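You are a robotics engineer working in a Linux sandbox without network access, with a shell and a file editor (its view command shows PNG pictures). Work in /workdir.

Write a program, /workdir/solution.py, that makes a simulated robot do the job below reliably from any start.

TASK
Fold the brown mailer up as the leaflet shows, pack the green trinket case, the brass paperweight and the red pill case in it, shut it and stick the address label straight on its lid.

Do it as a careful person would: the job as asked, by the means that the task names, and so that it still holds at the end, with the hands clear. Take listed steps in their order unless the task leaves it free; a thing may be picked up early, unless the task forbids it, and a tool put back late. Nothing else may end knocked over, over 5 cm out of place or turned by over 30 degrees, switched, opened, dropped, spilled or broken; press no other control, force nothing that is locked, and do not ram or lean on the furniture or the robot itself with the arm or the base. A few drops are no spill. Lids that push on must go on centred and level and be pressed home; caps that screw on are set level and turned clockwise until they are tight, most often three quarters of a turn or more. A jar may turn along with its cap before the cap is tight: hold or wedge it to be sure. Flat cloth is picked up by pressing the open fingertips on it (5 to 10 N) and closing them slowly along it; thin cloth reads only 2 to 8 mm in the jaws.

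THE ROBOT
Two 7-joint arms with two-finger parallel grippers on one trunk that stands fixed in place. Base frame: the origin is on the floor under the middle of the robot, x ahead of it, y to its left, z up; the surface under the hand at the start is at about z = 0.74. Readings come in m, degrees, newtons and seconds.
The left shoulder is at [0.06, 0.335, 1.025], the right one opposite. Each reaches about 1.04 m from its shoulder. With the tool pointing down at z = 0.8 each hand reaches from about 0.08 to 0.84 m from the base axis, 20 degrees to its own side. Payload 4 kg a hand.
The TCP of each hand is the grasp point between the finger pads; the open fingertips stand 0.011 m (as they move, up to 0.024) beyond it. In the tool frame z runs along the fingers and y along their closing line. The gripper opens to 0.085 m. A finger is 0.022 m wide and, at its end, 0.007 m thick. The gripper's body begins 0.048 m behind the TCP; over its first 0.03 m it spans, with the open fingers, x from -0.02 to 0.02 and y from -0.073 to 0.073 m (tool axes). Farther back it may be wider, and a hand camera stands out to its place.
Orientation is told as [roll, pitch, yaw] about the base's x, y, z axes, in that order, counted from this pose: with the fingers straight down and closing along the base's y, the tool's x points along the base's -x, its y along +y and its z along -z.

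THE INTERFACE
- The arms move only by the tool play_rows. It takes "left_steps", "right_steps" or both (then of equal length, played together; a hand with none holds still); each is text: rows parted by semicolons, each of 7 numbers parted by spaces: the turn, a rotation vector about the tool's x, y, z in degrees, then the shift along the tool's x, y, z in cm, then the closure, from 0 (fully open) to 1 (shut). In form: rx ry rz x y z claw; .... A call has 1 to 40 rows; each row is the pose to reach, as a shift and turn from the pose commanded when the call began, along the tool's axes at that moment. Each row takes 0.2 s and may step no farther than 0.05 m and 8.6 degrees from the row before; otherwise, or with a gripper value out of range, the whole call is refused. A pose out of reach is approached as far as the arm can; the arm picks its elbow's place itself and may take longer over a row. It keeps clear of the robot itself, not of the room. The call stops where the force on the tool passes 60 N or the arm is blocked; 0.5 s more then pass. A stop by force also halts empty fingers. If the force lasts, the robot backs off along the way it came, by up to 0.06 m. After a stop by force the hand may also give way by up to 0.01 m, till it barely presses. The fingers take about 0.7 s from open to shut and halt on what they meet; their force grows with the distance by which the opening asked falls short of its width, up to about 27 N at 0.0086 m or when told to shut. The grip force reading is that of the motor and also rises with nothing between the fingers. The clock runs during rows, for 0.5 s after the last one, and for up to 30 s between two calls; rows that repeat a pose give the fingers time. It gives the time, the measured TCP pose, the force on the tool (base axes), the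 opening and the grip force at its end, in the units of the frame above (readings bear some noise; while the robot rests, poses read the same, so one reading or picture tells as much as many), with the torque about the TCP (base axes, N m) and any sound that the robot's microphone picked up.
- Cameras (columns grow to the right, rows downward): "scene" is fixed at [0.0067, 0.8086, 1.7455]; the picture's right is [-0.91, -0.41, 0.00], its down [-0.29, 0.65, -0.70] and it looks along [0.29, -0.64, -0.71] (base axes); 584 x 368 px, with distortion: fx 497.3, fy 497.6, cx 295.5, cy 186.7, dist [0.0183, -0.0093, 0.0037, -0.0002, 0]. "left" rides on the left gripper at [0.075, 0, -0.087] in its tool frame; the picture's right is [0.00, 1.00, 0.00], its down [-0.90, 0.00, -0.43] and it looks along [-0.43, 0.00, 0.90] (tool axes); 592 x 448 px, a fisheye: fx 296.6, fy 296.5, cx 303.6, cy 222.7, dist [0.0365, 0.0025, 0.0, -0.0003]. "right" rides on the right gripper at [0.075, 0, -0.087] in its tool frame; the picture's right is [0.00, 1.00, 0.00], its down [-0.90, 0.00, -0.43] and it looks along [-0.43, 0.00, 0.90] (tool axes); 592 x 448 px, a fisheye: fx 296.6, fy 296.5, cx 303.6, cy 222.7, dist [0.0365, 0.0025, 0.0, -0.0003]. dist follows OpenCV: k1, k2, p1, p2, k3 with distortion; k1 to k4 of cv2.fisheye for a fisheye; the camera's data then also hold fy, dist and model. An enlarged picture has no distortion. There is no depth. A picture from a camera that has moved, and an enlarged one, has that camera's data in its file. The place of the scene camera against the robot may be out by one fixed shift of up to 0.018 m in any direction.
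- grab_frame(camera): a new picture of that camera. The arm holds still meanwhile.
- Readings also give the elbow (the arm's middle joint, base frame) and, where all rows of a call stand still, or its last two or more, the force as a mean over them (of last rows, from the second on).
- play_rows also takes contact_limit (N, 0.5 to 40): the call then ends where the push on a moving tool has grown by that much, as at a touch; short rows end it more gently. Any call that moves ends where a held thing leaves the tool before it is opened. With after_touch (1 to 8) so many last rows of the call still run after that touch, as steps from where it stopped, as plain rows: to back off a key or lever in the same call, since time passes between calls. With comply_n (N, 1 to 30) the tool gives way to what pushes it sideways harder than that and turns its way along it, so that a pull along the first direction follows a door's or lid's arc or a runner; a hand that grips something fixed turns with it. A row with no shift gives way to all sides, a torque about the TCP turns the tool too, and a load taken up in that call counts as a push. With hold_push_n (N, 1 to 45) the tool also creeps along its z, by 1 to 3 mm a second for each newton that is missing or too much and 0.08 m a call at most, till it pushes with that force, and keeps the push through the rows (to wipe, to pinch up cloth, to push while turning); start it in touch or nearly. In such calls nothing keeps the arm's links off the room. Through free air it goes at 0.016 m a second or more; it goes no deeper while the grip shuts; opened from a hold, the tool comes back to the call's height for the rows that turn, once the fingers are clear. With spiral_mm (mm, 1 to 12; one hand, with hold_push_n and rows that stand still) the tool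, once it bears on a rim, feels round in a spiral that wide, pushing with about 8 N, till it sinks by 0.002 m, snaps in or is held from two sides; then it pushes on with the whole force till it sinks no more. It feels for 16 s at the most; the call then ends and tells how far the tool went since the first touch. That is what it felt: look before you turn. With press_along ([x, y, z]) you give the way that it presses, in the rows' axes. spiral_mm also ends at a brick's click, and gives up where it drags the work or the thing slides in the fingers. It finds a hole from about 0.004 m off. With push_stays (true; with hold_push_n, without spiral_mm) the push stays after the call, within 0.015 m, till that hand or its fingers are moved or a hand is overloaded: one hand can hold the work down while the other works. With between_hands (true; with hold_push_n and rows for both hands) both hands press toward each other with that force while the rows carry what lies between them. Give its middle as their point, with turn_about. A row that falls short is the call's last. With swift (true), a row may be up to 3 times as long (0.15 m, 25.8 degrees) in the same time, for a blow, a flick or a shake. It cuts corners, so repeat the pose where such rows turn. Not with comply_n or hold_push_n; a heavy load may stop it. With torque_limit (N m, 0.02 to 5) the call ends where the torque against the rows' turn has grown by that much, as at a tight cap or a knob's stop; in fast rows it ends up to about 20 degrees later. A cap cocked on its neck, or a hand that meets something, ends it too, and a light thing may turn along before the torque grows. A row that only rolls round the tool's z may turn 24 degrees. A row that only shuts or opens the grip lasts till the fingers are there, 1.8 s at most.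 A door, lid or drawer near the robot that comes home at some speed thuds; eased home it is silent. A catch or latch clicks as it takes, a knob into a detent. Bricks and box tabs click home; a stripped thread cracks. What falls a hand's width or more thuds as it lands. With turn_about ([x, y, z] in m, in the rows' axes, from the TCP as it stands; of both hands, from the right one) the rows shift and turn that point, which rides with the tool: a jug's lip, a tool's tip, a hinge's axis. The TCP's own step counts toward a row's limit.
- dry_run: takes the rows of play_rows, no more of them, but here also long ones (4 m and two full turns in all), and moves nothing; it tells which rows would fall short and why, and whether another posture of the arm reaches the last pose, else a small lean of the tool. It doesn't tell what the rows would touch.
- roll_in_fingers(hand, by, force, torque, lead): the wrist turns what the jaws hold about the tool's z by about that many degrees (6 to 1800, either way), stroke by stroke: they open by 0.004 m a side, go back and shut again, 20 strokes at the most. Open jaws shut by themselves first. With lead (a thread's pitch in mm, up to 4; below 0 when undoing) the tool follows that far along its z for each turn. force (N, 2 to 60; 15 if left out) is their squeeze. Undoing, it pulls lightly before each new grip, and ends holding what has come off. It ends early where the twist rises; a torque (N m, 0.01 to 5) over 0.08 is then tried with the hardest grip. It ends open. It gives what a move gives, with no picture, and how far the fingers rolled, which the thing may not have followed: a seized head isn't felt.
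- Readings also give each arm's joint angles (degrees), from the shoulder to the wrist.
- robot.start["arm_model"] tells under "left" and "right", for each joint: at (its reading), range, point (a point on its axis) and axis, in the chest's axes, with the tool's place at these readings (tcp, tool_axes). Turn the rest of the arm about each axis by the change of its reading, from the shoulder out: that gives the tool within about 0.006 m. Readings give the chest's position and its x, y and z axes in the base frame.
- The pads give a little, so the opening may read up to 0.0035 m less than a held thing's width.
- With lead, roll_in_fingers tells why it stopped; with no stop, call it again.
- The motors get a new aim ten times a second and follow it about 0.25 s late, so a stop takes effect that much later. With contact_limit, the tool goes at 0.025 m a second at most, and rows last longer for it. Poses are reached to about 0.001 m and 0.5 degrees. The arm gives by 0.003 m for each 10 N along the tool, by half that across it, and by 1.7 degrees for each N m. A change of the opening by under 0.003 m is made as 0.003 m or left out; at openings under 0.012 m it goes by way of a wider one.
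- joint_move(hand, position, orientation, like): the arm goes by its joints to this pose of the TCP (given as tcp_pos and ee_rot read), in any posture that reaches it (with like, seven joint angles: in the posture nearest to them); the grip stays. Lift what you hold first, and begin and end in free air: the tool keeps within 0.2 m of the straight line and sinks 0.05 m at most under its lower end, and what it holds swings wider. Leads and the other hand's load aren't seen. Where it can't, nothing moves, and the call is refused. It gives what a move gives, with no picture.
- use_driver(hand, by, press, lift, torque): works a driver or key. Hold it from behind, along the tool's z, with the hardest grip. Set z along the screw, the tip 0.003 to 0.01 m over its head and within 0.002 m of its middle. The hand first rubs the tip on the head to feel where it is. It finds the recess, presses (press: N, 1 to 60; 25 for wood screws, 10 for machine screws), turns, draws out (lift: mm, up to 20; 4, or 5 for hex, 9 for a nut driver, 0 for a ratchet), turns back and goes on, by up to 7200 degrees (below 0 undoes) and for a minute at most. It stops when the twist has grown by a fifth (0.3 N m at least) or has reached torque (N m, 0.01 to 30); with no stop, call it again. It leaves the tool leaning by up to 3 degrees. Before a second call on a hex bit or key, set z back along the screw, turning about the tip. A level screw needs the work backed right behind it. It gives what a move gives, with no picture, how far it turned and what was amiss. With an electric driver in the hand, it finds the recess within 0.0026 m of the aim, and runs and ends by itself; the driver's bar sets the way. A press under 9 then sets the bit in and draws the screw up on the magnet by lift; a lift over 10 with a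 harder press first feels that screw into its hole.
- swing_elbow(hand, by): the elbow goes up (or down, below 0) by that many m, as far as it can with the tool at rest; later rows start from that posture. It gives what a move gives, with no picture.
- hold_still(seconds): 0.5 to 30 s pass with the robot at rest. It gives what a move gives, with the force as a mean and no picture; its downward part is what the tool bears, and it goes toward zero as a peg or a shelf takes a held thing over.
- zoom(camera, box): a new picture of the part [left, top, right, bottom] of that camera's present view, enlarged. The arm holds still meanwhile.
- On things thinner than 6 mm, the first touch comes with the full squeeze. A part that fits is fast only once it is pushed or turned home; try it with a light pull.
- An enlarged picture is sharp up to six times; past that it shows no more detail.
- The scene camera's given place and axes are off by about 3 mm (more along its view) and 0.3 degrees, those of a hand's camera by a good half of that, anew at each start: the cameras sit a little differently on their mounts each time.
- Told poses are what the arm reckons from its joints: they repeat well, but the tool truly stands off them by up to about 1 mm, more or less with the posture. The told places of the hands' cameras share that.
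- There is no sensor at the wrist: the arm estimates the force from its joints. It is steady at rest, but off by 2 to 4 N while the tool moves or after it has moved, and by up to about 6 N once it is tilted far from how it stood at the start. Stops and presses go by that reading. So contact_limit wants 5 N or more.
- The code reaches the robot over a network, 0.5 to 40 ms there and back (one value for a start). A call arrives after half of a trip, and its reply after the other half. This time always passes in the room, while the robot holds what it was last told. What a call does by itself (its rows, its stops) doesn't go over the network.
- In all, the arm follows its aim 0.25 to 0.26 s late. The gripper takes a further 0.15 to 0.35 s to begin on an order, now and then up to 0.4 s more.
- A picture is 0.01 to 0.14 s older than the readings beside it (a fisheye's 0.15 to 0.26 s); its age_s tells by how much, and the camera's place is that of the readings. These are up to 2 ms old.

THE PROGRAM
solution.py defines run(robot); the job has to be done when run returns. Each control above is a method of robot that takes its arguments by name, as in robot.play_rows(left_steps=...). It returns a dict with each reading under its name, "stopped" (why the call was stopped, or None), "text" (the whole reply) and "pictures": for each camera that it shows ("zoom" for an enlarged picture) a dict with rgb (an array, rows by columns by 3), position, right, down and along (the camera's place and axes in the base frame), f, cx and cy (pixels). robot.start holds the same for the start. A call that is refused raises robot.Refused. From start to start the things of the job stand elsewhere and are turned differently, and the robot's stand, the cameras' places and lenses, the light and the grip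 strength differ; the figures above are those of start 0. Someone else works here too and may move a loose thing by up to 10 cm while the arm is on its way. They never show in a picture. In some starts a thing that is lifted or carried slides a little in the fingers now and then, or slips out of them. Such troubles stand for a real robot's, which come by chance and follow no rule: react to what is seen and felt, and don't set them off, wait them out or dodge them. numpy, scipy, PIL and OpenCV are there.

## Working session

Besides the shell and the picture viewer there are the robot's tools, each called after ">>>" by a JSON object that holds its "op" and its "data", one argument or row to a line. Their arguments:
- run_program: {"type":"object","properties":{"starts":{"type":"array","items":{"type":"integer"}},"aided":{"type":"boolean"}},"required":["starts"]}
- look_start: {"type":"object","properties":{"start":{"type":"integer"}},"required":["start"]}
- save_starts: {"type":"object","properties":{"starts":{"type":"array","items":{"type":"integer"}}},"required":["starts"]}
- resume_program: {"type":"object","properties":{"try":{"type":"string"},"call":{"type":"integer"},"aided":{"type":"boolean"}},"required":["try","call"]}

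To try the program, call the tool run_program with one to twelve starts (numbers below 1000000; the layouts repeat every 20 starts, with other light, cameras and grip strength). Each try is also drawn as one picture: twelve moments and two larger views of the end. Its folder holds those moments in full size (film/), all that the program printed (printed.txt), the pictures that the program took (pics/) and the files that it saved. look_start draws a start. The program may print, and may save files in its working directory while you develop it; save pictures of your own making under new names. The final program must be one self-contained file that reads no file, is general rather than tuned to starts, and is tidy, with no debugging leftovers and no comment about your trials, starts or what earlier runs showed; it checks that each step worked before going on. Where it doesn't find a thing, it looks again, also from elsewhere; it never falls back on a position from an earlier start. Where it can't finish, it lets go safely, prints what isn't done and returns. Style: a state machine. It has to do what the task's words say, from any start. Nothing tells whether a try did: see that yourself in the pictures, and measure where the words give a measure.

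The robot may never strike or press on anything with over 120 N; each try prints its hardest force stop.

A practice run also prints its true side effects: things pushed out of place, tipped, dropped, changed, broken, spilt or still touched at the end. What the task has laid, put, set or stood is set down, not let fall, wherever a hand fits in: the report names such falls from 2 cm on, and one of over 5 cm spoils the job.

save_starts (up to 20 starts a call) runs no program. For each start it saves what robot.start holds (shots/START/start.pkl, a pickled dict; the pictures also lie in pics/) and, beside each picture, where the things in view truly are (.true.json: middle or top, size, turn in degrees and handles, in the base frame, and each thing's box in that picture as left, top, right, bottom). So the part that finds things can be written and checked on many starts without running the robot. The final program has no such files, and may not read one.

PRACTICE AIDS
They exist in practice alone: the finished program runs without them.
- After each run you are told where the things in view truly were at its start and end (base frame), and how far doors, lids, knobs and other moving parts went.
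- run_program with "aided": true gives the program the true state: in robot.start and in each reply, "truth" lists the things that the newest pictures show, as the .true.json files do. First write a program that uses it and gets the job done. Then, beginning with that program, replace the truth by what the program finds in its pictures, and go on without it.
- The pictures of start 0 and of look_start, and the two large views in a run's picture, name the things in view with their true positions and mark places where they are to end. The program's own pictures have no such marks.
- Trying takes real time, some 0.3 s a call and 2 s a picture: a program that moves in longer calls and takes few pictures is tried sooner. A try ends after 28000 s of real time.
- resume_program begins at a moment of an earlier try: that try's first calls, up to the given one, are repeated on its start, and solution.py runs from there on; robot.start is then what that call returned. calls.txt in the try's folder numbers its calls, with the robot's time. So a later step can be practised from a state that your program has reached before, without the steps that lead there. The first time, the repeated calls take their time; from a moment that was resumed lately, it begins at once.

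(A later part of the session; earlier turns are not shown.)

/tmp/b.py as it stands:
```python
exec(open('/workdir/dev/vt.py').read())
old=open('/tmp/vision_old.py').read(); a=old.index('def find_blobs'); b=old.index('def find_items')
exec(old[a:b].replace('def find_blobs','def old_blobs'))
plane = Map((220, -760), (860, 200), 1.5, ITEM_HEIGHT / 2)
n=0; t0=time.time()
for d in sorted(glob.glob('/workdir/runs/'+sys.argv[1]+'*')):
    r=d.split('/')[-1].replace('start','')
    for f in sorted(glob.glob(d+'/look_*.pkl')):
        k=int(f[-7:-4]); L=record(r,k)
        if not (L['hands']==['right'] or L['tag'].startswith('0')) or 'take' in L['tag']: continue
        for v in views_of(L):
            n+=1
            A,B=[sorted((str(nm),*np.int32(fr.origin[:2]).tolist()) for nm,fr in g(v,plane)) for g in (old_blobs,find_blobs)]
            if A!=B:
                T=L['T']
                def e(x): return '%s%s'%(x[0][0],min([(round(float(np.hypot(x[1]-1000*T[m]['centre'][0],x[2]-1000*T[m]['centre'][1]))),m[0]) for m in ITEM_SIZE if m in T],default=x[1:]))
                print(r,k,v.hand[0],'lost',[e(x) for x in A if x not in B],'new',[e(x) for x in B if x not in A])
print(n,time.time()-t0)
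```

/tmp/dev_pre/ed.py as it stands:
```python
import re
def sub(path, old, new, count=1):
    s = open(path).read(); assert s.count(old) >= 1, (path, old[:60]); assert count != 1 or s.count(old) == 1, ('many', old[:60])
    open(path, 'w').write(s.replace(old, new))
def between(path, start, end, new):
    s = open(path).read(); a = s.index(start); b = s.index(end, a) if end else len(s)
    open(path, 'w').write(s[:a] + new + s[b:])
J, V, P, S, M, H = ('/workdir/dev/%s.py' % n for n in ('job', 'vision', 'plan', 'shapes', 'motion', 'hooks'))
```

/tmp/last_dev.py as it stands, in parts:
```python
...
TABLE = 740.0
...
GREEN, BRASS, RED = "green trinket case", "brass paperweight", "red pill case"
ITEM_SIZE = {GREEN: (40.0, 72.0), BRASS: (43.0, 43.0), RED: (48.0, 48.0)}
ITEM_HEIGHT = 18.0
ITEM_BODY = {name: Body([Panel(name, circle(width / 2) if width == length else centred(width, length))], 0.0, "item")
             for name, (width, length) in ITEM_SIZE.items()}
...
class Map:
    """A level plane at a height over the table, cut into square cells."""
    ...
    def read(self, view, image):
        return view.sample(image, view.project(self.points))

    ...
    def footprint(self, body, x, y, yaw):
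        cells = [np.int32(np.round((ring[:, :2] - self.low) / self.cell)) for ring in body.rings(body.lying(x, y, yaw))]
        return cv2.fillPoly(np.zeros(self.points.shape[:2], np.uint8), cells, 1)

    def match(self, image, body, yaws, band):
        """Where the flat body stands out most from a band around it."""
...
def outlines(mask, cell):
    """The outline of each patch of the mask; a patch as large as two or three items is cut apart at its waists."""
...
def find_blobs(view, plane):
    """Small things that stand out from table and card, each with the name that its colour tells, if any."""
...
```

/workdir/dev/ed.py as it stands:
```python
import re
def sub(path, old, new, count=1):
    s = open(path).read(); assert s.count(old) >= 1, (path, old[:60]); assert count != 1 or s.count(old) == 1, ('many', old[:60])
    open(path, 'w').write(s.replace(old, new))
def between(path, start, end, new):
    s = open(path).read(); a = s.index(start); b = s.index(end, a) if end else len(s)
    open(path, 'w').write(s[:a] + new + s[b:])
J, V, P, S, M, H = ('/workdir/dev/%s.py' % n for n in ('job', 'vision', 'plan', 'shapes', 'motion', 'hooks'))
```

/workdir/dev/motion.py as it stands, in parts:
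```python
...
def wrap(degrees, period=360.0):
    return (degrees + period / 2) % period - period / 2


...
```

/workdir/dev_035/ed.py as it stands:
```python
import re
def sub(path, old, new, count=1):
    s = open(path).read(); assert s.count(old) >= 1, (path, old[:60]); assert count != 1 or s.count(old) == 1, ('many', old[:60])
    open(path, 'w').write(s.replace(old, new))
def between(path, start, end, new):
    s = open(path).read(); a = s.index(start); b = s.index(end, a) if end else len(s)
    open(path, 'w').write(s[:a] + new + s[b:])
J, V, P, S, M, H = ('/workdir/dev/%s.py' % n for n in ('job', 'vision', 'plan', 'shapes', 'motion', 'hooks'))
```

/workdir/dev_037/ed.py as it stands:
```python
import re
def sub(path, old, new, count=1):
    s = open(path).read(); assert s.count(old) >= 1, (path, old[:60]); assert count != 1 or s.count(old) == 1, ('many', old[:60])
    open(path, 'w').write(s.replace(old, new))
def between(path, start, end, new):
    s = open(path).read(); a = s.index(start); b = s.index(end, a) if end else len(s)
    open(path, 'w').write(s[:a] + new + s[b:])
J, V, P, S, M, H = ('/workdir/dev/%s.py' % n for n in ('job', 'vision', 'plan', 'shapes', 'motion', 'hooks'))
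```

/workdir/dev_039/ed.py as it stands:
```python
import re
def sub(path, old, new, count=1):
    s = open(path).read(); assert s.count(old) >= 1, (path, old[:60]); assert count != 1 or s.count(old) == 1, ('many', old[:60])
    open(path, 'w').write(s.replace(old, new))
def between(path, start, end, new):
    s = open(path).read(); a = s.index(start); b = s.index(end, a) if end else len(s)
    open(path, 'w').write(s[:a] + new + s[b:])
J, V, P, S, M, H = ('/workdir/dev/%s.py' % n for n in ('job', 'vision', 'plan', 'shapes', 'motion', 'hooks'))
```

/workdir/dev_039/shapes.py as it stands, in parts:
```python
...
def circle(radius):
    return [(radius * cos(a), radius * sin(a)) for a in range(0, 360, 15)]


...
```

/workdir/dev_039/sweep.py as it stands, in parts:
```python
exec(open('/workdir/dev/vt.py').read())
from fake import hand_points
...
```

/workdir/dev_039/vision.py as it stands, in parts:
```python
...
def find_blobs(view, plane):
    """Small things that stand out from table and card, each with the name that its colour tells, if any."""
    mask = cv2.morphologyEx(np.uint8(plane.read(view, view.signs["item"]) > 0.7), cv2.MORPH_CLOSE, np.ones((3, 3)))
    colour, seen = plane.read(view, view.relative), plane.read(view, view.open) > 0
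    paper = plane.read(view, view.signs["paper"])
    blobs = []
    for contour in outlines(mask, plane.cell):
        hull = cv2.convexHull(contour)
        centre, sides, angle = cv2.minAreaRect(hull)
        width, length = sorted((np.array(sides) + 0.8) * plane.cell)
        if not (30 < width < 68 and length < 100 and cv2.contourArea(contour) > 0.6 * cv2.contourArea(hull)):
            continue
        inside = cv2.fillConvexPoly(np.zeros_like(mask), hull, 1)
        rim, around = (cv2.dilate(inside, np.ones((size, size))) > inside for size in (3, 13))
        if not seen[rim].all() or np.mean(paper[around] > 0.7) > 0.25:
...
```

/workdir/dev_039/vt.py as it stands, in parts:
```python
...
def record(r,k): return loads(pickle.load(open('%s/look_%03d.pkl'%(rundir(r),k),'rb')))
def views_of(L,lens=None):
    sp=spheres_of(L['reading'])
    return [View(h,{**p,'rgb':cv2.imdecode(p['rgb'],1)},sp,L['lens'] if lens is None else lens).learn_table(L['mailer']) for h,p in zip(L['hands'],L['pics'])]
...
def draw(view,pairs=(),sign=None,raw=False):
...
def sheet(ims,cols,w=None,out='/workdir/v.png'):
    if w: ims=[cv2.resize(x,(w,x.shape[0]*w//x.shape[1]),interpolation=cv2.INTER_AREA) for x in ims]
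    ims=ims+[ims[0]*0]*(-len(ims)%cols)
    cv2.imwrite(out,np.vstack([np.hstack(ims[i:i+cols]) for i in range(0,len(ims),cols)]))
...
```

```bash
cd /workdir; cat > /tmp/c.py <<'E'
exec(open('/workdir/dev/vt.py').read())
plane = Map((220, -760), (860, 200), 1.5, ITEM_HEIGHT / 2)
ims=[]
for r,ks in eval(sys.argv[1]):
    for k in ks:
        L=record(r,k); T=L['T']
        v=views_of(L)[-1]
        def e(nm,fr):
            c=[(round(float(np.hypot(*(fr.origin[:2]-1000*np.array(T[m]['centre'][:2]))))),m[0],round(wrap(fr.yaw-T[m]['yaw'],180)) if m==GREEN else '') for m in ITEM_SIZE if m in T]
            return str(nm)[0],min(c,default=None)
        print(r,k,L['tag'],[m[0] for m in ITEM_SIZE if m in T],[e(*b) for b in find_blobs(v,plane)])
        if GREEN in T:
            c=1000*np.array(T[GREEN]['centre'][:2]); P=Map(c-110,c+110,1,ITEM_HEIGHT/2)
            a=P.read(v,draw(v)); b=P.read(v,draw(v,sign='item'))
            im=np.vstack([a,b]); cv2.putText(im,'%s %d'%(r[4:],k),(2,14),0,0.5,(0,255,255),1); ims.append(im)
sheet(ims,min(8,len(ims)))
E
python3 /tmp/c.py "[('040_81',[5,6,11,12]),('040_82',[5,11]),('040_86',[5]),('040_93',[5,6,7,12,13,14,15,16,17])]"
```

```text
040_81 5 0survey ['g', 'b', 'r'] [('b', (3, 'b', ''))]
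040_81 6 0survey ['g', 'b', 'r'] []
040_81 11 0survey ['g', 'b', 'r'] [('N', (2, 'b', '')), ('g', (126, 'r', ''))]
040_81 12 0survey ['g', 'b', 'r'] [('g', (8, 'g', 0)), ('r', (2, 'r', ''))]
040_82 5 0survey ['g', 'b', 'r'] [('b', (3, 'b', '')), ('g', (4, 'g', 0))]
040_82 11 0survey ['g', 'b', 'r'] [('b', (3, 'b', '')), ('g', (6, 'g', 0))]
040_86 5 0survey ['g', 'b', 'r'] [('b', (2, 'b', '')), ('g', (11, 'g', -1))]
040_93 5 0survey ['g', 'b', 'r'] []
040_93 6 0survey ['g', 'b', 'r'] [('b', (2, 'b', ''))]
040_93 7 0survey ['g', 'b', 'r'] [('b', (2, 'b', ''))]
040_93 12 0survey ['g', 'b', 'r'] [('b', (2, 'b', ''))]
040_93 13 0survey ['g', 'b', 'r'] [('b', (2, 'b', ''))]
040_93 14 0survey ['g', 'b', 'r'] [('b', (3, 'b', ''))]
040_93 15 0survey ['g', 'b', 'r'] [('b', (1, 'b', ''))]
040_93 16 0survey ['g', 'b', 'r'] [('N', (1, 'b', ''))]
040_93 17 0survey ['g', 'b', 'r'] [('g', (8, 'g', 0)), ('r', (2, 'r', ''))]
```

View /workdir/v.png

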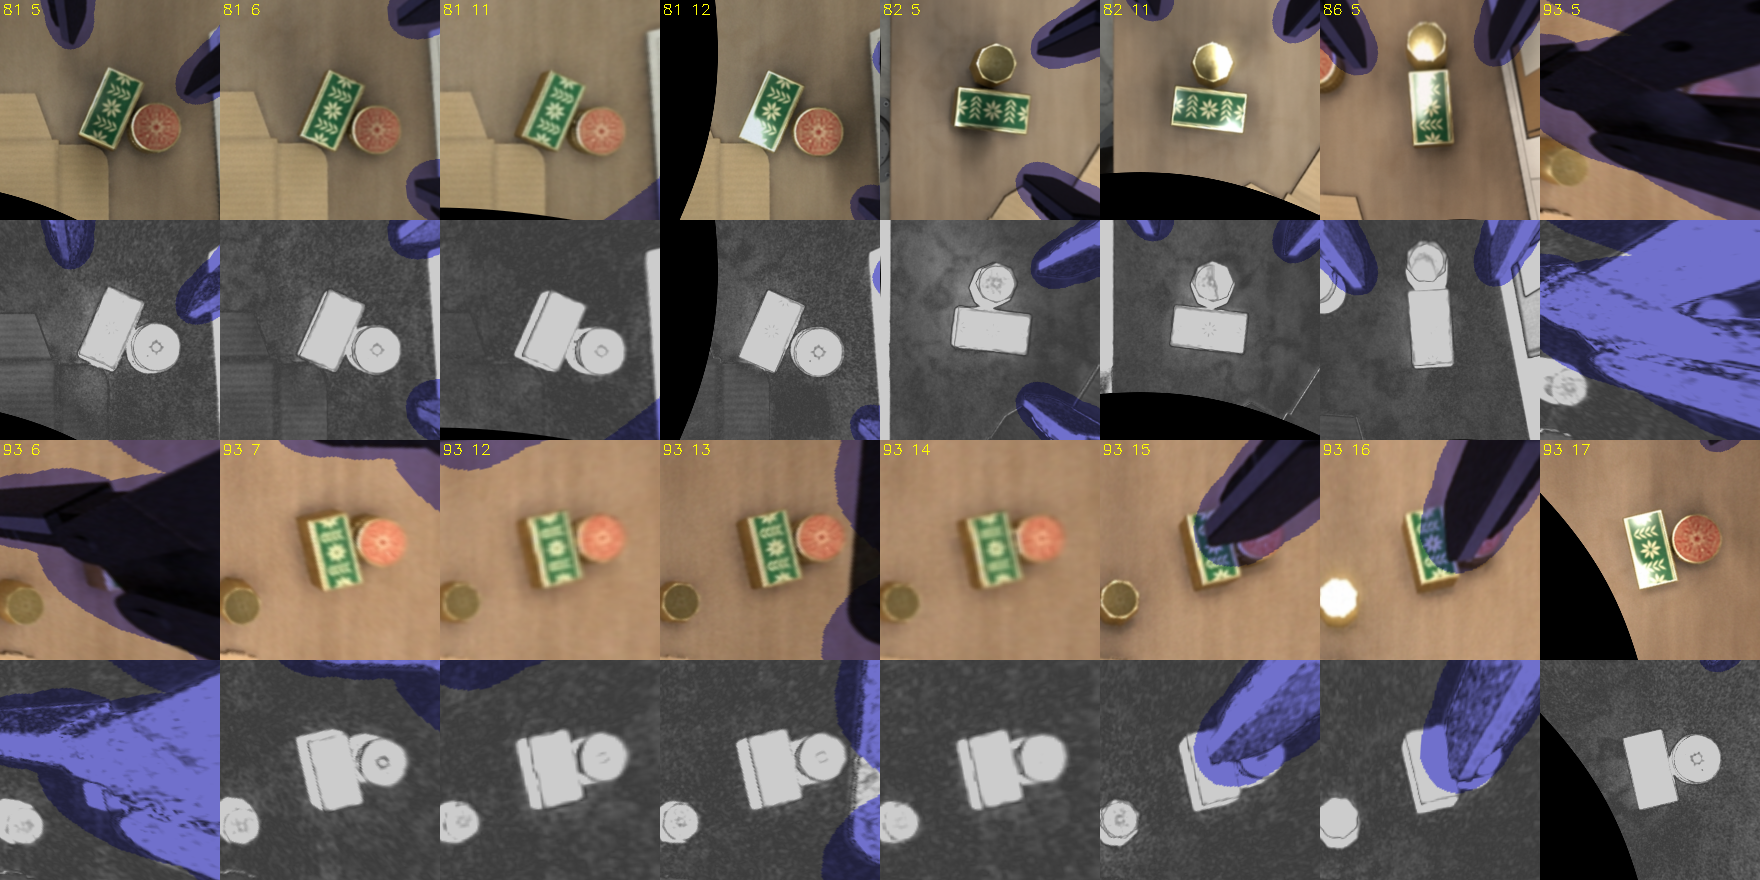

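```bash
cd /workdir; cp dev/vision.py /tmp/vision_039.py; cat dev/shapes.py | sed -n 1,140p; cat > /tmp/d.py <<'E'
exec(open('/workdir/dev/vt.py').read())
L=record('040_81',11); v=views_of(L)[-1]
plane = Map((220, -760), (860, 200), 1.5, ITEM_HEIGHT / 2)
im=np.ascontiguousarray(plane.read(v,draw(v))); m=np.ascontiguousarray(plane.read(v,draw(v,sign='item')))
for n,f in find_blobs(v,plane):
    print(n,f.origin); cv2.circle(im,tuple(np.int32((f.origin[:2]-plane.low)/1.5)),30,(0,0,255),2)
sheet([im,m],2)
E
python3 /tmp/d.py
```

```text
# The mailer's own frame (mm): origin under the middle of its floor, x to the right, y toward the lid.
TABLE = 740.0
CARD = 3.0
HALF_DEPTH, WALL = 56.5, 58.0
EAR_HINGE, SIDE_HINGE, TOP_HINGE, INNER_HINGE, SIDE_END = 100.0, 103.0, 161.0, 168.3, 224.5
WING_HINGE, WING_END, WING_MIDDLE = 92.0, 141.0, 182.0
LID_LENGTH, FLAP_LENGTH = 109.0, 52.5
LABEL_WIDTH, LABEL_LENGTH, LABEL_HEIGHT = 60.0, 84.0, 75.0
LID_TOP = WALL + CARD - 1
LABEL_SPOT = vec(20, -2, LID_TOP)
HAND_OF = {1: "right", -1: "left"}
END_OF = {-1: "front", 1: "back"}


def rectangle(left, front, right, back):
    return [(left, front), (right, front), (right, back), (left, back)]


def centred(width, length):
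    return rectangle(-width / 2, -length / 2, width / 2, length / 2)


def mirrored(half):
    return list(half) + [(-x, y) for x, y in reversed(half)]


def circle(radius):
    return [(radius * cos(a), radius * sin(a)) for a in range(0, 360, 15)]


class Panel:
    """A flat piece, given as it lies unfolded, that may hinge on its parent along a crease."""

    def __init__(self, name, outline, parent=None, crease=(0, 0), outward=(1, 0)):
        self.name, self.parent = name, parent
        self.crease, self.axis = vec(*crease, 0), np.cross(vec(*outward, 0), Z)
        corners = np.array(outline, float)
        if cv2.contourArea(corners.astype(np.float32), True) < 0:
            corners = corners[::-1]
        ring, points, tangents = [], [], []
        for a, b in zip(corners, np.roll(corners, -1, 0)):
            count = max(1, round(np.linalg.norm(b - a) / 6))
            ring += [a + (b - a) * k / count for k in range(0, count, 3)]
            points += [a + (b - a) * (k + 0.5) / count for k in range(count)]
            tangents += [unit(b - a)] * count
        self.ring, self.points, self.tangents = (np.pad(v, ((0, 0), (0, 1))) for v in (ring, points, tangents))


class Body:
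    """Hinged panels. A state gives the plane that the body lies on, its place there and the angle of each crease."""

    def __init__(self, panels, thickness, sign):
        self.panels, self.thickness, self.sign = panels, thickness, sign
        self.creases = [p.name for p in panels if p.parent]
        self.owner = np.concatenate([[i] * len(p.points) for i, p in enumerate(panels)])
        self.points = np.vstack([p.points for p in panels])
        self.tangents = np.vstack([p.tangents for p in panels])

    def lying(self, x, y, yaw, height=0.0):
        plane = np.eye(3), (TABLE + height + self.thickness / 2) * Z
        return {"plane": plane, "x": float(x), "y": float(y), "yaw": float(yaw), **dict.fromkeys(self.creases, 0.0)}

    def placed(self, state):
        """Axes and origin of each panel."""
        frames = {}
        for p in self.panels:
            if p.parent:
                axes, origin = frames[p.parent]
                fold = turn(p.axis, state[p.name])
                frames[p.name] = axes @ fold, origin + axes @ (p.crease - fold @ p.crease)
            else:
                axes, origin = state["plane"]
                sag = cv2.Rodrigues(np.radians([state.get("pitch", 0.0), state.get("roll", 0.0), 0.0]))[0]
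                place = vec(state["x"], state["y"], state.get("z", 0))
                frames[p.name] = axes @ sag @ turn(Z, state["yaw"]), origin + axes @ place
        return frames

    def carry(self, state, points, owner):
        axes, origins = (np.array(v) for v in zip(*self.placed(state).values()))
        return np.einsum("nij,nj->ni", axes[owner], points) + origins[owner]

    def rings(self, state):
        return [p.ring @ axes.T + origin for p, (axes, origin) in zip(self.panels, self.placed(state).values())]


def mailer_panels():
    rim, fold, tip = HALF_DEPTH + WALL, HALF_DEPTH + WALL + LID_LENGTH, HALF_DEPTH + WALL + LID_LENGTH + FLAP_LENGTH
    notch = [(10, -rim), (7, 7 - rim), (2, 10 - rim)]
    ear = [(EAR_HINGE, 60), (150, 60), (152.5, 62), (152.5, 96.5), (127, 110.5), (EAR_HINGE, 112)]
    wing = [(WING_HINGE, 117), (108, 124), (123, 135), (134, 148), (WING_END, 163), (WING_END, 201), (WING_HINGE, 217)]
    panels = [
        Panel("floor", rectangle(-SIDE_HINGE, -HALF_DEPTH, SIDE_HINGE, HALF_DEPTH)),
        Panel("front wall", mirrored([(EAR_HINGE, -HALF_DEPTH), (EAR_HINGE, -rim)] + notch),
              "floor", (0, -HALF_DEPTH), (0, -1)),
        Panel("back wall", rectangle(-EAR_HINGE, HALF_DEPTH, EAR_HINGE, rim), "floor", (0, HALF_DEPTH), (0, 1)),
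        Panel("lid", rectangle(-WING_HINGE, rim, WING_HINGE, fold), "back wall", (0, rim), (0, 1)),
        Panel("flap", mirrored([(87.5, fold), (87.5, tip - 20), (85, tip - 10), (77.5, tip - 2.5), (67.5, tip)]),
              "lid", (0, fold), (0, 1))]
    for side, hand in HAND_OF.items():
        def add(name, outline, parent, crease, end=1):
            corners = [(side * x, end * y) for x, y in outline]
            panels.append(Panel(hand + " " + name, corners, parent, (side * crease, 0), (side, 0)))

        for end, name in END_OF.items():
            add(name + " ear", ear, name + " wall", EAR_HINGE, end)
        add("outer wall", rectangle(SIDE_HINGE, -58, TOP_HINGE, 58), "floor", SIDE_HINGE)
        add("wall top", [(TOP_HINGE, -58), (INNER_HINGE, -54), (INNER_HINGE, 54), (TOP_HINGE, 58)],
            hand + " outer wall", TOP_HINGE)
        add("inner wall", [(INNER_HINGE, -54), (SIDE_END, -51), (SIDE_END, 51), (INNER_HINGE, 54)],
            hand + " wall top", INNER_HINGE)
        add("wing", wing, "lid", WING_HINGE)
    return panels


MAILER = Body(mailer_panels(), CARD, "card")
LABEL = Body([Panel("label", centred(LABEL_WIDTH, LABEL_LENGTH))], 0.0, "paper")
GREEN, BRASS, RED = "green trinket case", "brass paperweight", "red pill case"
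ITEM_SIZE = {GREEN: (40.0, 72.0), BRASS: (43.0, 43.0), RED: (48.0, 48.0)}
ITEM_HEIGHT = 18.0
ITEM_BODY = {name: Body([Panel(name, circle(width / 2) if width == length else centred(width, length))], 0.0, "item")
             for name, (width, length) in ITEM_SIZE.items()}
INSIDE, OUTSIDE = (-93, -53, 93, 53), (-105, -59, 105, 59)


def frame_of(state):
    return Frame((state["x"], state["y"], TABLE), state["yaw"])


def clearance(frame, rectangles, points):
    """How far each point lies outside all the rectangles; negative inside."""
    local = frame.local(np.reshape(points, (-1, 3)))[:, None, :2]
    sides = np.array(rectangles, float)
    beyond = np.maximum(sides[:, :2] - local, local - sides[:, 2:])
    return (np.linalg.norm(np.maximum(beyond, 0), axis=2) + np.minimum(beyond.max(2), 0)).min(1)
None [ 532.  -246.2  740. ]
green trinket case [ 821.5 -237.8  740. ]
```

View /workdir/v.png

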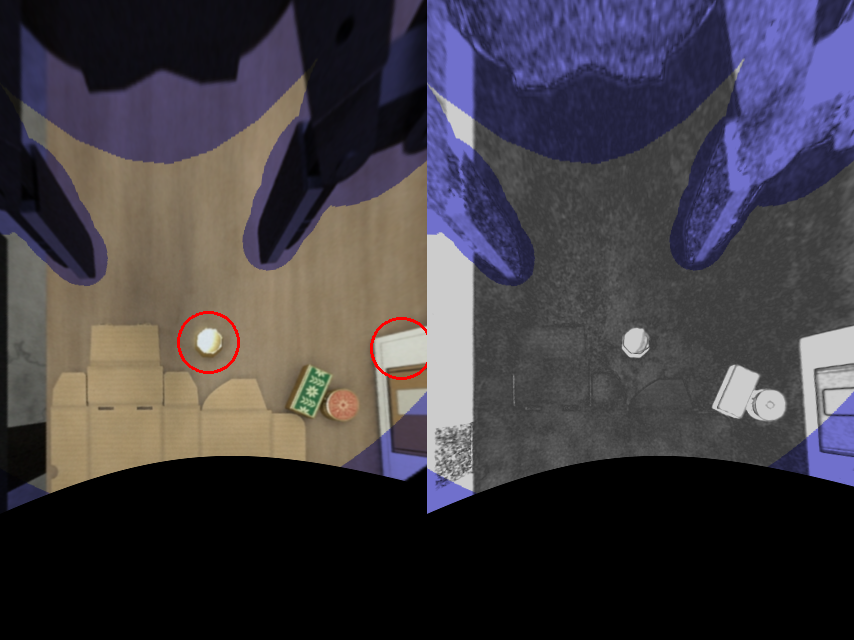

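```bash
cd /workdir; cat > /tmp/e.py <<'E'
exec(open('/workdir/dev/ed.py').read())
between(V,'def outlines(mask, cell):','def find_blobs','''def outlines(mask, cell):
    """The outline of each patch of the mask; a round item is peeled off a notched patch as large as two or three."""
    def disc(radius):
        return np.uint8(np.hypot(*np.mgrid[-24:25, -24:25]) * cell < radius)

    inner, outer = disc(22) - disc(16), disc(32) - disc(26)
    for contour in cv2.findContours(mask, cv2.RETR_EXTERNAL, cv2.CHAIN_APPROX_NONE)[0]:
        area, clipped = cv2.contourArea(contour), contour.min() == 0 or (contour + 1 == mask.shape[::-1]).any()
        if 2900 < area * cell ** 2 < 9000 and area < 0.93 * cv2.contourArea(cv2.convexHull(contour)) and not clipped:
            patch = cv2.drawContours(np.zeros_like(mask), [contour], 0, 1, -1)
            roundness = cv2.filter2D(np.float32(patch), -1, inner / inner.sum() - outer / outer.sum())
            _, score, _, centre = cv2.minMaxLoc(roundness)
            piece = patch & cv2.circle(np.zeros_like(mask), centre, round(25 / cell), 1, -1)
            rest = cv2.morphologyEx(patch - piece, cv2.MORPH_OPEN, disc(6))
            if score > 0.5 and rest.sum() * cell ** 2 > 1100:
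                yield from outlines(piece, cell)
                yield from outlines(rest, cell)
                continue
        yield contour


''')
E
python3 /tmp/e.py; python3 /tmp/c.py "[('040_81',[5,6,11,12]),('040_82',[5,11]),('040_86',[5]),('040_93',[5,6,7,12,13,14,15,16,17])]"; cp /tmp/vision_old.py /tmp/vision_038.py; python3 /tmp/b.py '03[35]' & python3 /tmp/b.py '03[678]' > /tmp/o2 & python3 /tmp/b.py '040' > /tmp/o3; wait; cat /tmp/o2 /tmp/o3
```

```text
040_81 5 0survey ['g', 'b', 'r'] [('r', (1, 'r', '')), ('g', (2, 'g', -1)), ('b', (3, 'b', ''))]
040_81 6 0survey ['g', 'b', 'r'] [('r', (2, 'r', '')), ('g', (2, 'g', 0))]
040_81 11 0survey ['g', 'b', 'r'] [('r', (4, 'r', '')), ('g', (4, 'g', -1)), ('N', (2, 'b', ''))]
040_81 12 0survey ['g', 'b', 'r'] [('r', (2, 'r', '')), ('g', (4, 'g', 0))]
040_82 5 0survey ['g', 'b', 'r'] [('b', (4, 'b', '')), ('g', (0, 'g', -1))]
040_82 11 0survey ['g', 'b', 'r'] [('b', (2, 'b', '')), ('g', (2, 'g', 0))]
040_86 5 0survey ['g', 'b', 'r'] [('g', (15, 'b', ''))]
040_93 5 0survey ['g', 'b', 'r'] []
040_93 6 0survey ['g', 'b', 'r'] [('b', (2, 'b', ''))]
040_93 7 0survey ['g', 'b', 'r'] [('b', (2, 'b', '')), ('r', (8, 'r', '')), ('N', (16, 'g', -88)), ('g', (21, 'g', -83))]
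040_93 12 0survey ['g', 'b', 'r'] [('b', (2, 'b', '')), ('r', (8, 'r', '')), ('g', (4, 'g', 0))]
040_93 13 0survey ['g', 'b', 'r'] [('b', (2, 'b', '')), ('r', (6, 'r', '')), ('g', (3, 'g', 0))]
040_93 14 0survey ['g', 'b', 'r'] [('b', (3, 'b', '')), ('r', (8, 'r', '')), ('g', (3, 'g', 0))]
040_93 15 0survey ['g', 'b', 'r'] [('b', (1, 'b', ''))]
040_93 16 0survey ['g', 'b', 'r'] [('N', (1, 'b', ''))]
040_93 17 0survey ['g', 'b', 'r'] [('r', (2, 'r', '')), ('g', (2, 'g', 0))]
033_3 9 r lost ["r(4, 'r')"] new ["r(16, 'r')"]
035_24 2 l lost ["g(3, 'g')"] new ["N(26, 'g')"]
035_33 1 l lost [] new ["N(235, 'b')", "N(169, 'b')"]
035_77 1 l lost ["g(2, 'g')"] new ["N(18, 'g')"]
225 132.40662097930908
036_16 51 r lost ["g(2, 'g')"] new ["r(2, 'b')"]
036_16 57 r lost [] new ["r(15, 'b')"]
036_16 60 r lost ["g(2, 'g')"] new ["r(2, 'b')"]
036_16 66 r lost [] new ["r(14, 'b')"]
036_3 6 r lost ["r(3, 'r')"] new ["r(16, 'r')"]
037_44 2 l lost ["g(4, 'g')"] new ["N(26, 'g')"]
038_65 43 r lost [] new ["b(5, 'b')", "r(6, 'r')"]
038_65 44 r lost [] new ["N(2, 'b')", "r(4, 'r')"]
038_65 46 r lost [] new ["N(0, 'b')"]
038_65 47 r lost [] new ["N(1, 'r')", "N(1, 'b')"]
038_65 49 r lost [] new ["N(4, 'b')", "r(4, 'r')"]
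038_65 50 r lost [] new ["N(1, 'r')", "N(0, 'b')"]
038_65 52 r lost [] new ["N(1, 'b')", "r(1, 'r')"]
038_65 53 r lost [] new ["N(1, 'r')", "N(1, 'b')"]
038_65 56 r lost [] new ["N(1, 'b')", "r(1, 'r')"]
038_65 57 r lost [] new ["N(1, 'r')", "N(1, 'b')"]
038_65 59 r lost [] new ["N(4, 'b')"]
038_65 60 r lost [] new ["N(1, 'r')", "N(1, 'b')"]
038_65 62 r lost [] new ["N(0, 'b')", "r(1, 'r')"]
038_65 63 r lost [] new ["N(0, 'r')", "N(1, 'b')"]
038_65 65 r lost [] new ["N(0, 'b')", "r(1, 'r')"]
038_65 66 r lost [] new ["N(1, 'r')", "N(1, 'b')"]
038_69 1 r lost [] new ["N(150, 'g')", "N(90, 'g')", "N(136, 'g')", "N(78, 'g')"]
346 170.5151400566101
040_81 5 r lost [] new ["g(1, 'g')", "r(1, 'r')"]
040_81 6 r lost [] new ["g(2, 'g')", "r(2, 'r')"]
040_81 7 r lost [] new ["g(2, 'g')", "r(2, 'r')"]
040_81 8 l lost [] new ["N(29, 'g')", "b(27, 'g')", "b(16, 'r')", "r(19, 'r')"]
040_81 9 l lost [] new ["N(21, 'g')", "b(29, 'g')", "r(11, 'r')"]
040_81 10 l lost [] new ["N(22, 'g')", "b(24, 'g')", "r(13, 'r')"]
040_81 11 r lost [] new ["g(4, 'g')", "r(4, 'r')"]
040_81 12 r lost [] new ["g(4, 'g')", "r(2, 'r')"]
040_82 5 r lost [] new ["b(4, 'b')", "g(0, 'g')"]
040_82 6 r lost [] new ["N(12, 'g')", "g(25, 'b')"]
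040_82 8 l lost [] new ["N(12, 'g')", "b(4, 'b')"]
040_82 8 r lost [] new ["N(13, 'g')", "b(1, 'b')"]
040_82 9 r lost [] new ["N(4, 'b')"]
040_82 11 r lost [] new ["b(3, 'b')", "g(2, 'g')"]
040_86 5 r lost [] new ["g(15, 'b')"]
040_93 7 r lost [] new ["N(16, 'g')", "g(20, 'g')", "r(8, 'r')"]
040_93 9 r lost [] new ["g(1, 'g')", "r(3, 'r')"]
040_93 10 r lost [] new ["N(17, 'g')", "g(21, 'g')", "r(7, 'r')"]
040_93 11 r lost [] new ["N(16, 'g')", "b(23, 'g')", "r(6, 'r')"]
040_93 12 r lost [] new ["g(3, 'g')", "r(7, 'r')"]
040_93 13 l lost [] new ["N(32, 'g')", "b(13, 'g')", "r(26, 'r')"]
040_93 13 r lost [] new ["g(2, 'g')", "r(6, 'r')"]
040_93 14 l lost [] new ["N(21, 'g')", "r(14, 'r')"]
040_93 14 r lost [] new ["g(2, 'g')", "r(7, 'r')"]
040_93 17 r lost [] new ["g(1, 'g')", "r(1, 'r')"]
040_93 18 r lost [] new ["g(2, 'g')", "r(1, 'r')"]
040_93 19 r lost [] new ["g(2, 'g')", "r(2, 'r')"]
040_93 20 r lost [] new ["g(1, 'g')", "r(2, 'r')"]
040_93 21 r lost [] new ["g(1, 'g')", "r(1, 'r')"]
040_93 22 r lost [] new ["g(2, 'g')", "r(2, 'r')"]
040_93 23 l lost [] new ["N(32, 'g')", "b(14, 'g')", "r(26, 'r')"]
040_93 23 r lost [] new ["g(3, 'g')", "r(7, 'r')"]
040_93 24 l lost [] new ["N(23, 'g')", "r(15, 'r')"]
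040_93 24 r lost [] new ["g(3, 'g')", "r(7, 'r')"]
040_93 27 r lost [] new ["g(1, 'g')", "r(1, 'r')"]
040_93 28 r lost [] new ["g(1, 'g')", "r(2, 'r')"]
040_93 29 r lost [] new ["g(1, 'g')", "r(2, 'r')"]
040_93 30 r lost [] new ["g(0, 'g')", "r(1, 'r')"]
103 86.17203378677368
```

```bash
cd /workdir; cat > /tmp/e.py <<'E'
exec(open('/workdir/dev/ed.py').read())
between(V,'def outlines(mask, cell):','def find_blobs','''def touching_items(contour, plane, eye):
    """The outlines of the items that together make up a patch, if it is one of two or three items."""
    slant = (plane.place(contour.mean((0, 1))) - eye[:2]) / (eye[2] - TABLE) * ITEM_HEIGHT / 2 / plane.cell
    flanks = cv2.line(np.zeros((41, 41), np.uint8), *(tuple(np.int32(np.round(20 + k * slant))) for k in (-1, 1)), 1)
    patch = cv2.erode(cv2.drawContours(np.zeros(plane.points.shape[:2], np.uint8), [contour], 0, 1, -1), flanks)
    area, pieces = patch.sum(), []
    for name in (GREEN, BRASS, BRASS) if area * plane.cell ** 2 > 3750 else (BRASS, BRASS):
        place = plane.match(np.float32(patch), ITEM_BODY[name], range(0, 180, 3 if name == GREEN else 180), 6)
        piece = plane.footprint(ITEM_BODY[name], *place)
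        if patch[piece > 0].mean() > 0.82:
            patch[piece > 0] = 0
            pieces += cv2.findContours(piece, cv2.RETR_EXTERNAL, cv2.CHAIN_APPROX_NONE)[0]
    return pieces if len(pieces) > 1 and patch.sum() < 0.2 * area else []


def outlines(mask, plane, eye):
    for contour in cv2.findContours(mask, cv2.RETR_EXTERNAL, cv2.CHAIN_APPROX_NONE)[0]:
        large = 2900 < cv2.contourArea(contour) * plane.cell ** 2 < 9000
        yield from large and touching_items(contour, plane, eye) or [contour]


''')
sub(V,'outlines(mask, plane.cell):','outlines(mask, plane, view.told_place):')
E
python3 /tmp/e.py; python3 /tmp/c.py "[('040_81',[5,6,11,12]),('040_82',[5,11]),('040_86',[5]),('040_93',[5,6,7,12,13,14,15,16,17])]"; python3 /tmp/b.py '03[35]' & python3 /tmp/b.py '03[678]' > /tmp/o2 & python3 /tmp/b.py '040' > /tmp/o3; wait; cat /tmp/o2 /tmp/o3
```

```text
040_81 5 0survey ['g', 'b', 'r'] [('g', (1, 'g', 0)), ('r', (1, 'r', '')), ('b', (3, 'b', ''))]
040_81 6 0survey ['g', 'b', 'r'] [('g', (2, 'g', 0)), ('r', (4, 'r', ''))]
040_81 11 0survey ['g', 'b', 'r'] [('g', (2, 'g', 0)), ('r', (2, 'r', '')), ('N', (2, 'b', ''))]
040_81 12 0survey ['g', 'b', 'r'] [('g', (3, 'g', 0)), ('r', (4, 'r', ''))]
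040_82 5 0survey ['g', 'b', 'r'] [('g', (1, 'g', 3)), ('b', (4, 'b', ''))]
040_82 11 0survey ['g', 'b', 'r'] [('g', (2, 'g', 3)), ('b', (2, 'b', ''))]
040_86 5 0survey ['g', 'b', 'r'] [('g', (4, 'g', 1)), ('b', (1, 'b', ''))]
040_93 5 0survey ['g', 'b', 'r'] []
040_93 6 0survey ['g', 'b', 'r'] [('b', (2, 'b', ''))]
040_93 7 0survey ['g', 'b', 'r'] [('b', (2, 'b', '')), ('g', (1, 'g', 4)), ('r', (1, 'r', ''))]
040_93 12 0survey ['g', 'b', 'r'] [('b', (2, 'b', '')), ('g', (3, 'g', 1)), ('r', (2, 'r', ''))]
040_93 13 0survey ['g', 'b', 'r'] [('b', (2, 'b', '')), ('g', (3, 'g', 1)), ('r', (2, 'r', ''))]
040_93 14 0survey ['g', 'b', 'r'] [('b', (3, 'b', '')), ('g', (1, 'g', 4)), ('r', (3, 'r', ''))]
040_93 15 0survey ['g', 'b', 'r'] [('b', (1, 'b', ''))]
040_93 16 0survey ['g', 'b', 'r'] [('N', (1, 'b', ''))]
040_93 17 0survey ['g', 'b', 'r'] [('g', (2, 'g', 4)), ('r', (3, 'r', ''))]
033_6 3 l lost [] new ["g(367, 'g')"]
225 146.30278372764587
036_15 57 r lost ["g(1, 'g')"] new ["b(17, 'g')", "b(17, 'g')"]
037_46 1 l lost [] new ["g(367, 'g')"]
037_47 4 r lost [] new ["N(125, 'b')", "N(159, 'g')"]
038_65 46 r lost [] new ["N(3, 'b')", "r(4, 'r')"]
038_65 65 r lost [] new ["N(3, 'b')", "r(4, 'r')"]
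346 203.10645532608032
040_81 5 r lost [] new ["g(1, 'g')", "r(0, 'r')"]
040_81 6 r lost [] new ["g(2, 'g')", "r(3, 'r')"]
040_81 7 r lost [] new ["g(3, 'g')", "r(2, 'r')"]
040_81 8 l lost [] new ["g(2, 'g')", "r(5, 'r')"]
040_81 10 l lost [] new ["g(3, 'g')", "r(2, 'r')"]
040_81 11 r lost [] new ["g(2, 'g')", "r(3, 'r')"]
040_81 12 r lost [] new ["g(3, 'g')", "r(4, 'r')"]
040_82 5 r lost [] new ["b(4, 'b')", "g(1, 'g')"]
040_82 9 r lost [] new ["N(4, 'b')"]
040_82 11 r lost [] new ["b(2, 'b')", "g(2, 'g')"]
040_86 1 r lost [] new ["g(370, 'g')"]
040_86 5 r lost [] new ["b(1, 'b')", "g(3, 'g')"]
040_93 7 r lost [] new ["g(1, 'g')", "r(1, 'r')"]
040_93 9 r lost [] new ["g(1, 'g')", "r(2, 'r')"]
040_93 10 r lost [] new ["g(1, 'g')", "r(2, 'r')"]
040_93 11 r lost [] new ["g(1, 'g')", "r(1, 'r')"]
040_93 12 r lost [] new ["g(2, 'g')", "r(2, 'r')"]
040_93 13 r lost [] new ["g(2, 'g')", "r(2, 'r')"]
040_93 14 r lost [] new ["g(1, 'g')", "r(3, 'r')"]
040_93 17 r lost [] new ["g(1, 'g')", "r(3, 'r')"]
040_93 18 r lost [] new ["g(1, 'g')", "r(3, 'r')"]
040_93 19 r lost [] new ["g(2, 'g')", "r(1, 'r')"]
040_93 20 r lost [] new ["g(2, 'g')", "r(1, 'r')"]
040_93 21 r lost [] new ["g(1, 'g')", "r(1, 'r')"]
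040_93 22 r lost [] new ["g(1, 'g')", "r(3, 'r')"]
040_93 23 r lost [] new ["g(1, 'g')", "r(4, 'r')"]
040_93 24 r lost [] new ["g(1, 'g')", "r(3, 'r')"]
040_93 27 r lost [] new ["g(1, 'g')", "r(3, 'r')"]
040_93 28 r lost [] new ["g(1, 'g')", "r(3, 'r')"]
040_93 29 r lost [] new ["g(1, 'g')", "r(1, 'r')"]
040_93 30 r lost [] new ["g(1, 'g')", "r(1, 'r')"]
103 85.88868474960327
```

```bash
cd /workdir; cat > /tmp/f.py <<'E'
exec(open('/workdir/dev/vt.py').read())
plane = Map((220, -760), (860, 200), 1.5, ITEM_HEIGHT / 2)
ims=[]
for r,k,h in eval(sys.argv[1]):
    L=record(r,k); v=[x for x in views_of(L) if x.hand[0]==h][0]; eye=v.told_place
    mask = cv2.morphologyEx(np.uint8(plane.read(v, v.signs["item"]) > 0.7), cv2.MORPH_CLOSE, np.ones((3, 3)))
    for contour in cv2.findContours(mask, cv2.RETR_EXTERNAL, cv2.CHAIN_APPROX_NONE)[0]:
        A=cv2.contourArea(contour)*2.25
        if not 2900<A<9000: continue
        slant = (plane.place(contour.mean((0, 1))) - eye[:2]) / (eye[2] - TABLE) * ITEM_HEIGHT / 2 / plane.cell
        flanks = cv2.line(np.zeros((41, 41), np.uint8), *(tuple(np.int32(np.round(20 + k * slant))) for k in (-1, 1)), 1)
        patch = cv2.erode(cv2.drawContours(np.zeros(plane.points.shape[:2], np.uint8), [contour], 0, 1, -1), flanks)
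        area=patch.sum(); p0=patch.copy(); cov=[]
        for name in (GREEN, BRASS, BRASS) if area * plane.cell ** 2 > 3750 else (BRASS, BRASS):
            place = plane.match(np.float32(patch), ITEM_BODY[name], range(0, 180, 3 if name == GREEN else 180), 6)
            piece = plane.footprint(ITEM_BODY[name], *place); cov.append(round(patch[piece > 0].mean(),2))
            if cov[-1]>0.82: patch[piece>0]=0
        c=plane.place(contour.mean((0,1)))
        print(r,k,h,np.int32(c),int(A),int(area*2.25),cov,round(patch.sum()/area,2),np.int32(np.array(cv2.minAreaRect(cv2.findNonZero(p0))[1])*1.5))
        P=Map(c-80,c+80,1,ITEM_HEIGHT/2); a=P.read(v,draw(v))
        idx=np.float32((P.points[...,:2]-plane.low)/1.5); b=cv2.remap(np.uint8(100*p0+120*patch),idx,None,0)
        im=np.vstack([a,np.repeat(b[...,None],3,2)]); cv2.putText(im,'%s %d'%(r[2:],k),(2,14),0,0.5,(0,255,255),1); ims.append(im)
sheet(ims,min(10,len(ims)))
E
python3 /tmp/f.py "[('038_65',43,'r'),('038_65',44,'r'),('038_65',47,'r'),('038_65',50,'r'),('038_65',52,'r'),('036_15',57,'r'),('037_47',4,'r'),('037_46',1,'l'),('040_86',1,'r'),('040_82',6,'r'),('040_82',8,'r'),('040_81',9,'l'),('036_16',51,'r')]"
```

```text
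038_65 43 r [ 427 -516] 3721 2961 [np.float64(0.98), np.float64(0.75)] 0.5 [96 44]
038_65 44 r [ 522 -150] 5989 3732 [np.float64(0.99), np.float64(0.75)] 0.6 [117  54]
038_65 44 r [ 835 -183] 3000 1759 [np.float64(0.96), np.float64(0.09)] 0.2 [54 39]
038_65 44 r [ 427 -516] 3480 2999 [np.float64(0.97), np.float64(0.81)] 0.52 [97 44]
038_65 47 r [ 428 -515] 3169 2778 [np.float64(0.98), np.float64(0.77)] 0.47 [95 43]
038_65 47 r [ 489 -697] 6752 5917 [np.float64(0.91), np.float64(0.88), np.float64(0.62)] 0.32 [ 71 173]
038_65 50 r [ 427 -515] 3141 2745 [np.float64(0.97), np.float64(0.75)] 0.47 [95 42]
038_65 50 r [ 488 -697] 6720 5856 [np.float64(0.91), np.float64(0.87), np.float64(0.6)] 0.32 [ 77 157]
038_65 52 r [ 427 -516] 3542 3064 [np.float64(0.99), np.float64(0.81)] 0.52 [96 45]
038_65 52 r [ 475 -741] 4631 2538 [np.float64(0.94), np.float64(0.91)] 0.25 [ 34 123]
036_15 57 r [531  40] 4884 3568 [np.float64(0.83), np.float64(0.79)] 0.65 [ 57 113]
036_15 57 r [528 -13] 3499 2891 [np.float64(0.94), np.float64(0.82)] 0.51 [74 40]
036_15 57 r [ 833 -208] 5637 4722 [np.float64(0.86), np.float64(0.81), np.float64(0.81)] 0.46 [124  53]
036_15 57 r [ 264 -576] 7151 5913 [np.float64(1.0), np.float64(0.77), np.float64(0.77)] 0.5 [169  61]
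037_47 4 r [ 565 -171] 4641 3332 [np.float64(0.99), np.float64(0.89)] 0.15 [78 44]
037_46 1 l [648 180] 6327 5944 [np.float64(0.97), np.float64(0.95), np.float64(0.94)] 0.15 [ 54 163]
037_46 1 l [ 676 -194] 4033 2799 [np.float64(0.95), np.float64(0.79)] 0.49 [71 39]
037_46 1 l [ 821 -229] 4180 3633 [np.float64(0.98), np.float64(0.98)] 0.21 [ 45 105]
037_46 1 l [ 812 -277] 3066 2130 [np.float64(0.81), np.float64(0.81)] 1.0 [31 78]
040_86 1 r [631 180] 4972 3791 [np.float64(0.98), np.float64(0.83), np.float64(0.18)] 0.12 [136  48]
040_86 1 r [ 821 -187] 3704 3289 [np.float64(0.99), np.float64(0.86)] 0.17 [46 73]
040_86 1 r [ 676 -190] 3411 2607 [np.float64(0.95), np.float64(0.67)] 0.45 [68 39]
040_82 6 r [797 -65] 8541 7328 [np.float64(0.97), np.float64(0.98), np.float64(0.94)] 0.21 [ 78 123]
040_82 6 r [ 384 -196] 3760 3692 [np.float64(0.89), np.float64(0.78)] 0.64 [72 81]
040_82 8 r [820  70] 3480 2958 [np.float64(0.96), np.float64(0.75)] 0.52 [96 40]
040_82 8 r [ 384 -194] 3814 3730 [np.float64(0.94), np.float64(0.76)] 0.62 [72 84]
040_81 9 l [ 704 -164] 5963 3746 [np.float64(0.98), np.float64(0.68)] 0.61 [91 70]
036_16 51 r [526  35] 3226 2308 [np.float64(0.51), np.float64(0.51)] 1.0 [ 30 118]
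036_16 51 r [528 -13] 3213 2826 [np.float64(0.97), np.float64(0.78)] 0.49 [73 42]
036_16 51 r [ 522 -153] 3334 3343 [np.float64(0.95), np.float64(0.72)] 0.57 [105  67]
036_16 51 r [ 324 -573] 3093 1770 [np.float64(0.88), np.float64(0.11)] 0.26 [57 60]Traceback (most recent call last):
  File "/tmp/f.py", line 23, in <module>
    sheet(ims,min(10,len(ims)))
    ~~~~~^^^^^^^^^^^^^^^^^^^^^^
  File "<string>", line 38, in sheet
    return _nx.concatenate(arrs, 0, dtype=dtype, casting=casting)
           ~~~~~~~~~~~~~~~^^^^^^^^^^^^^^^^^^^^^^^^^^^^^^^^^^^^^^^
ValueError: all the input array dimensions except for the concatenation axis must match exactly, but along dimension 1, the array at index 0 has size 1601 and the array at index 1 has size 1600
```

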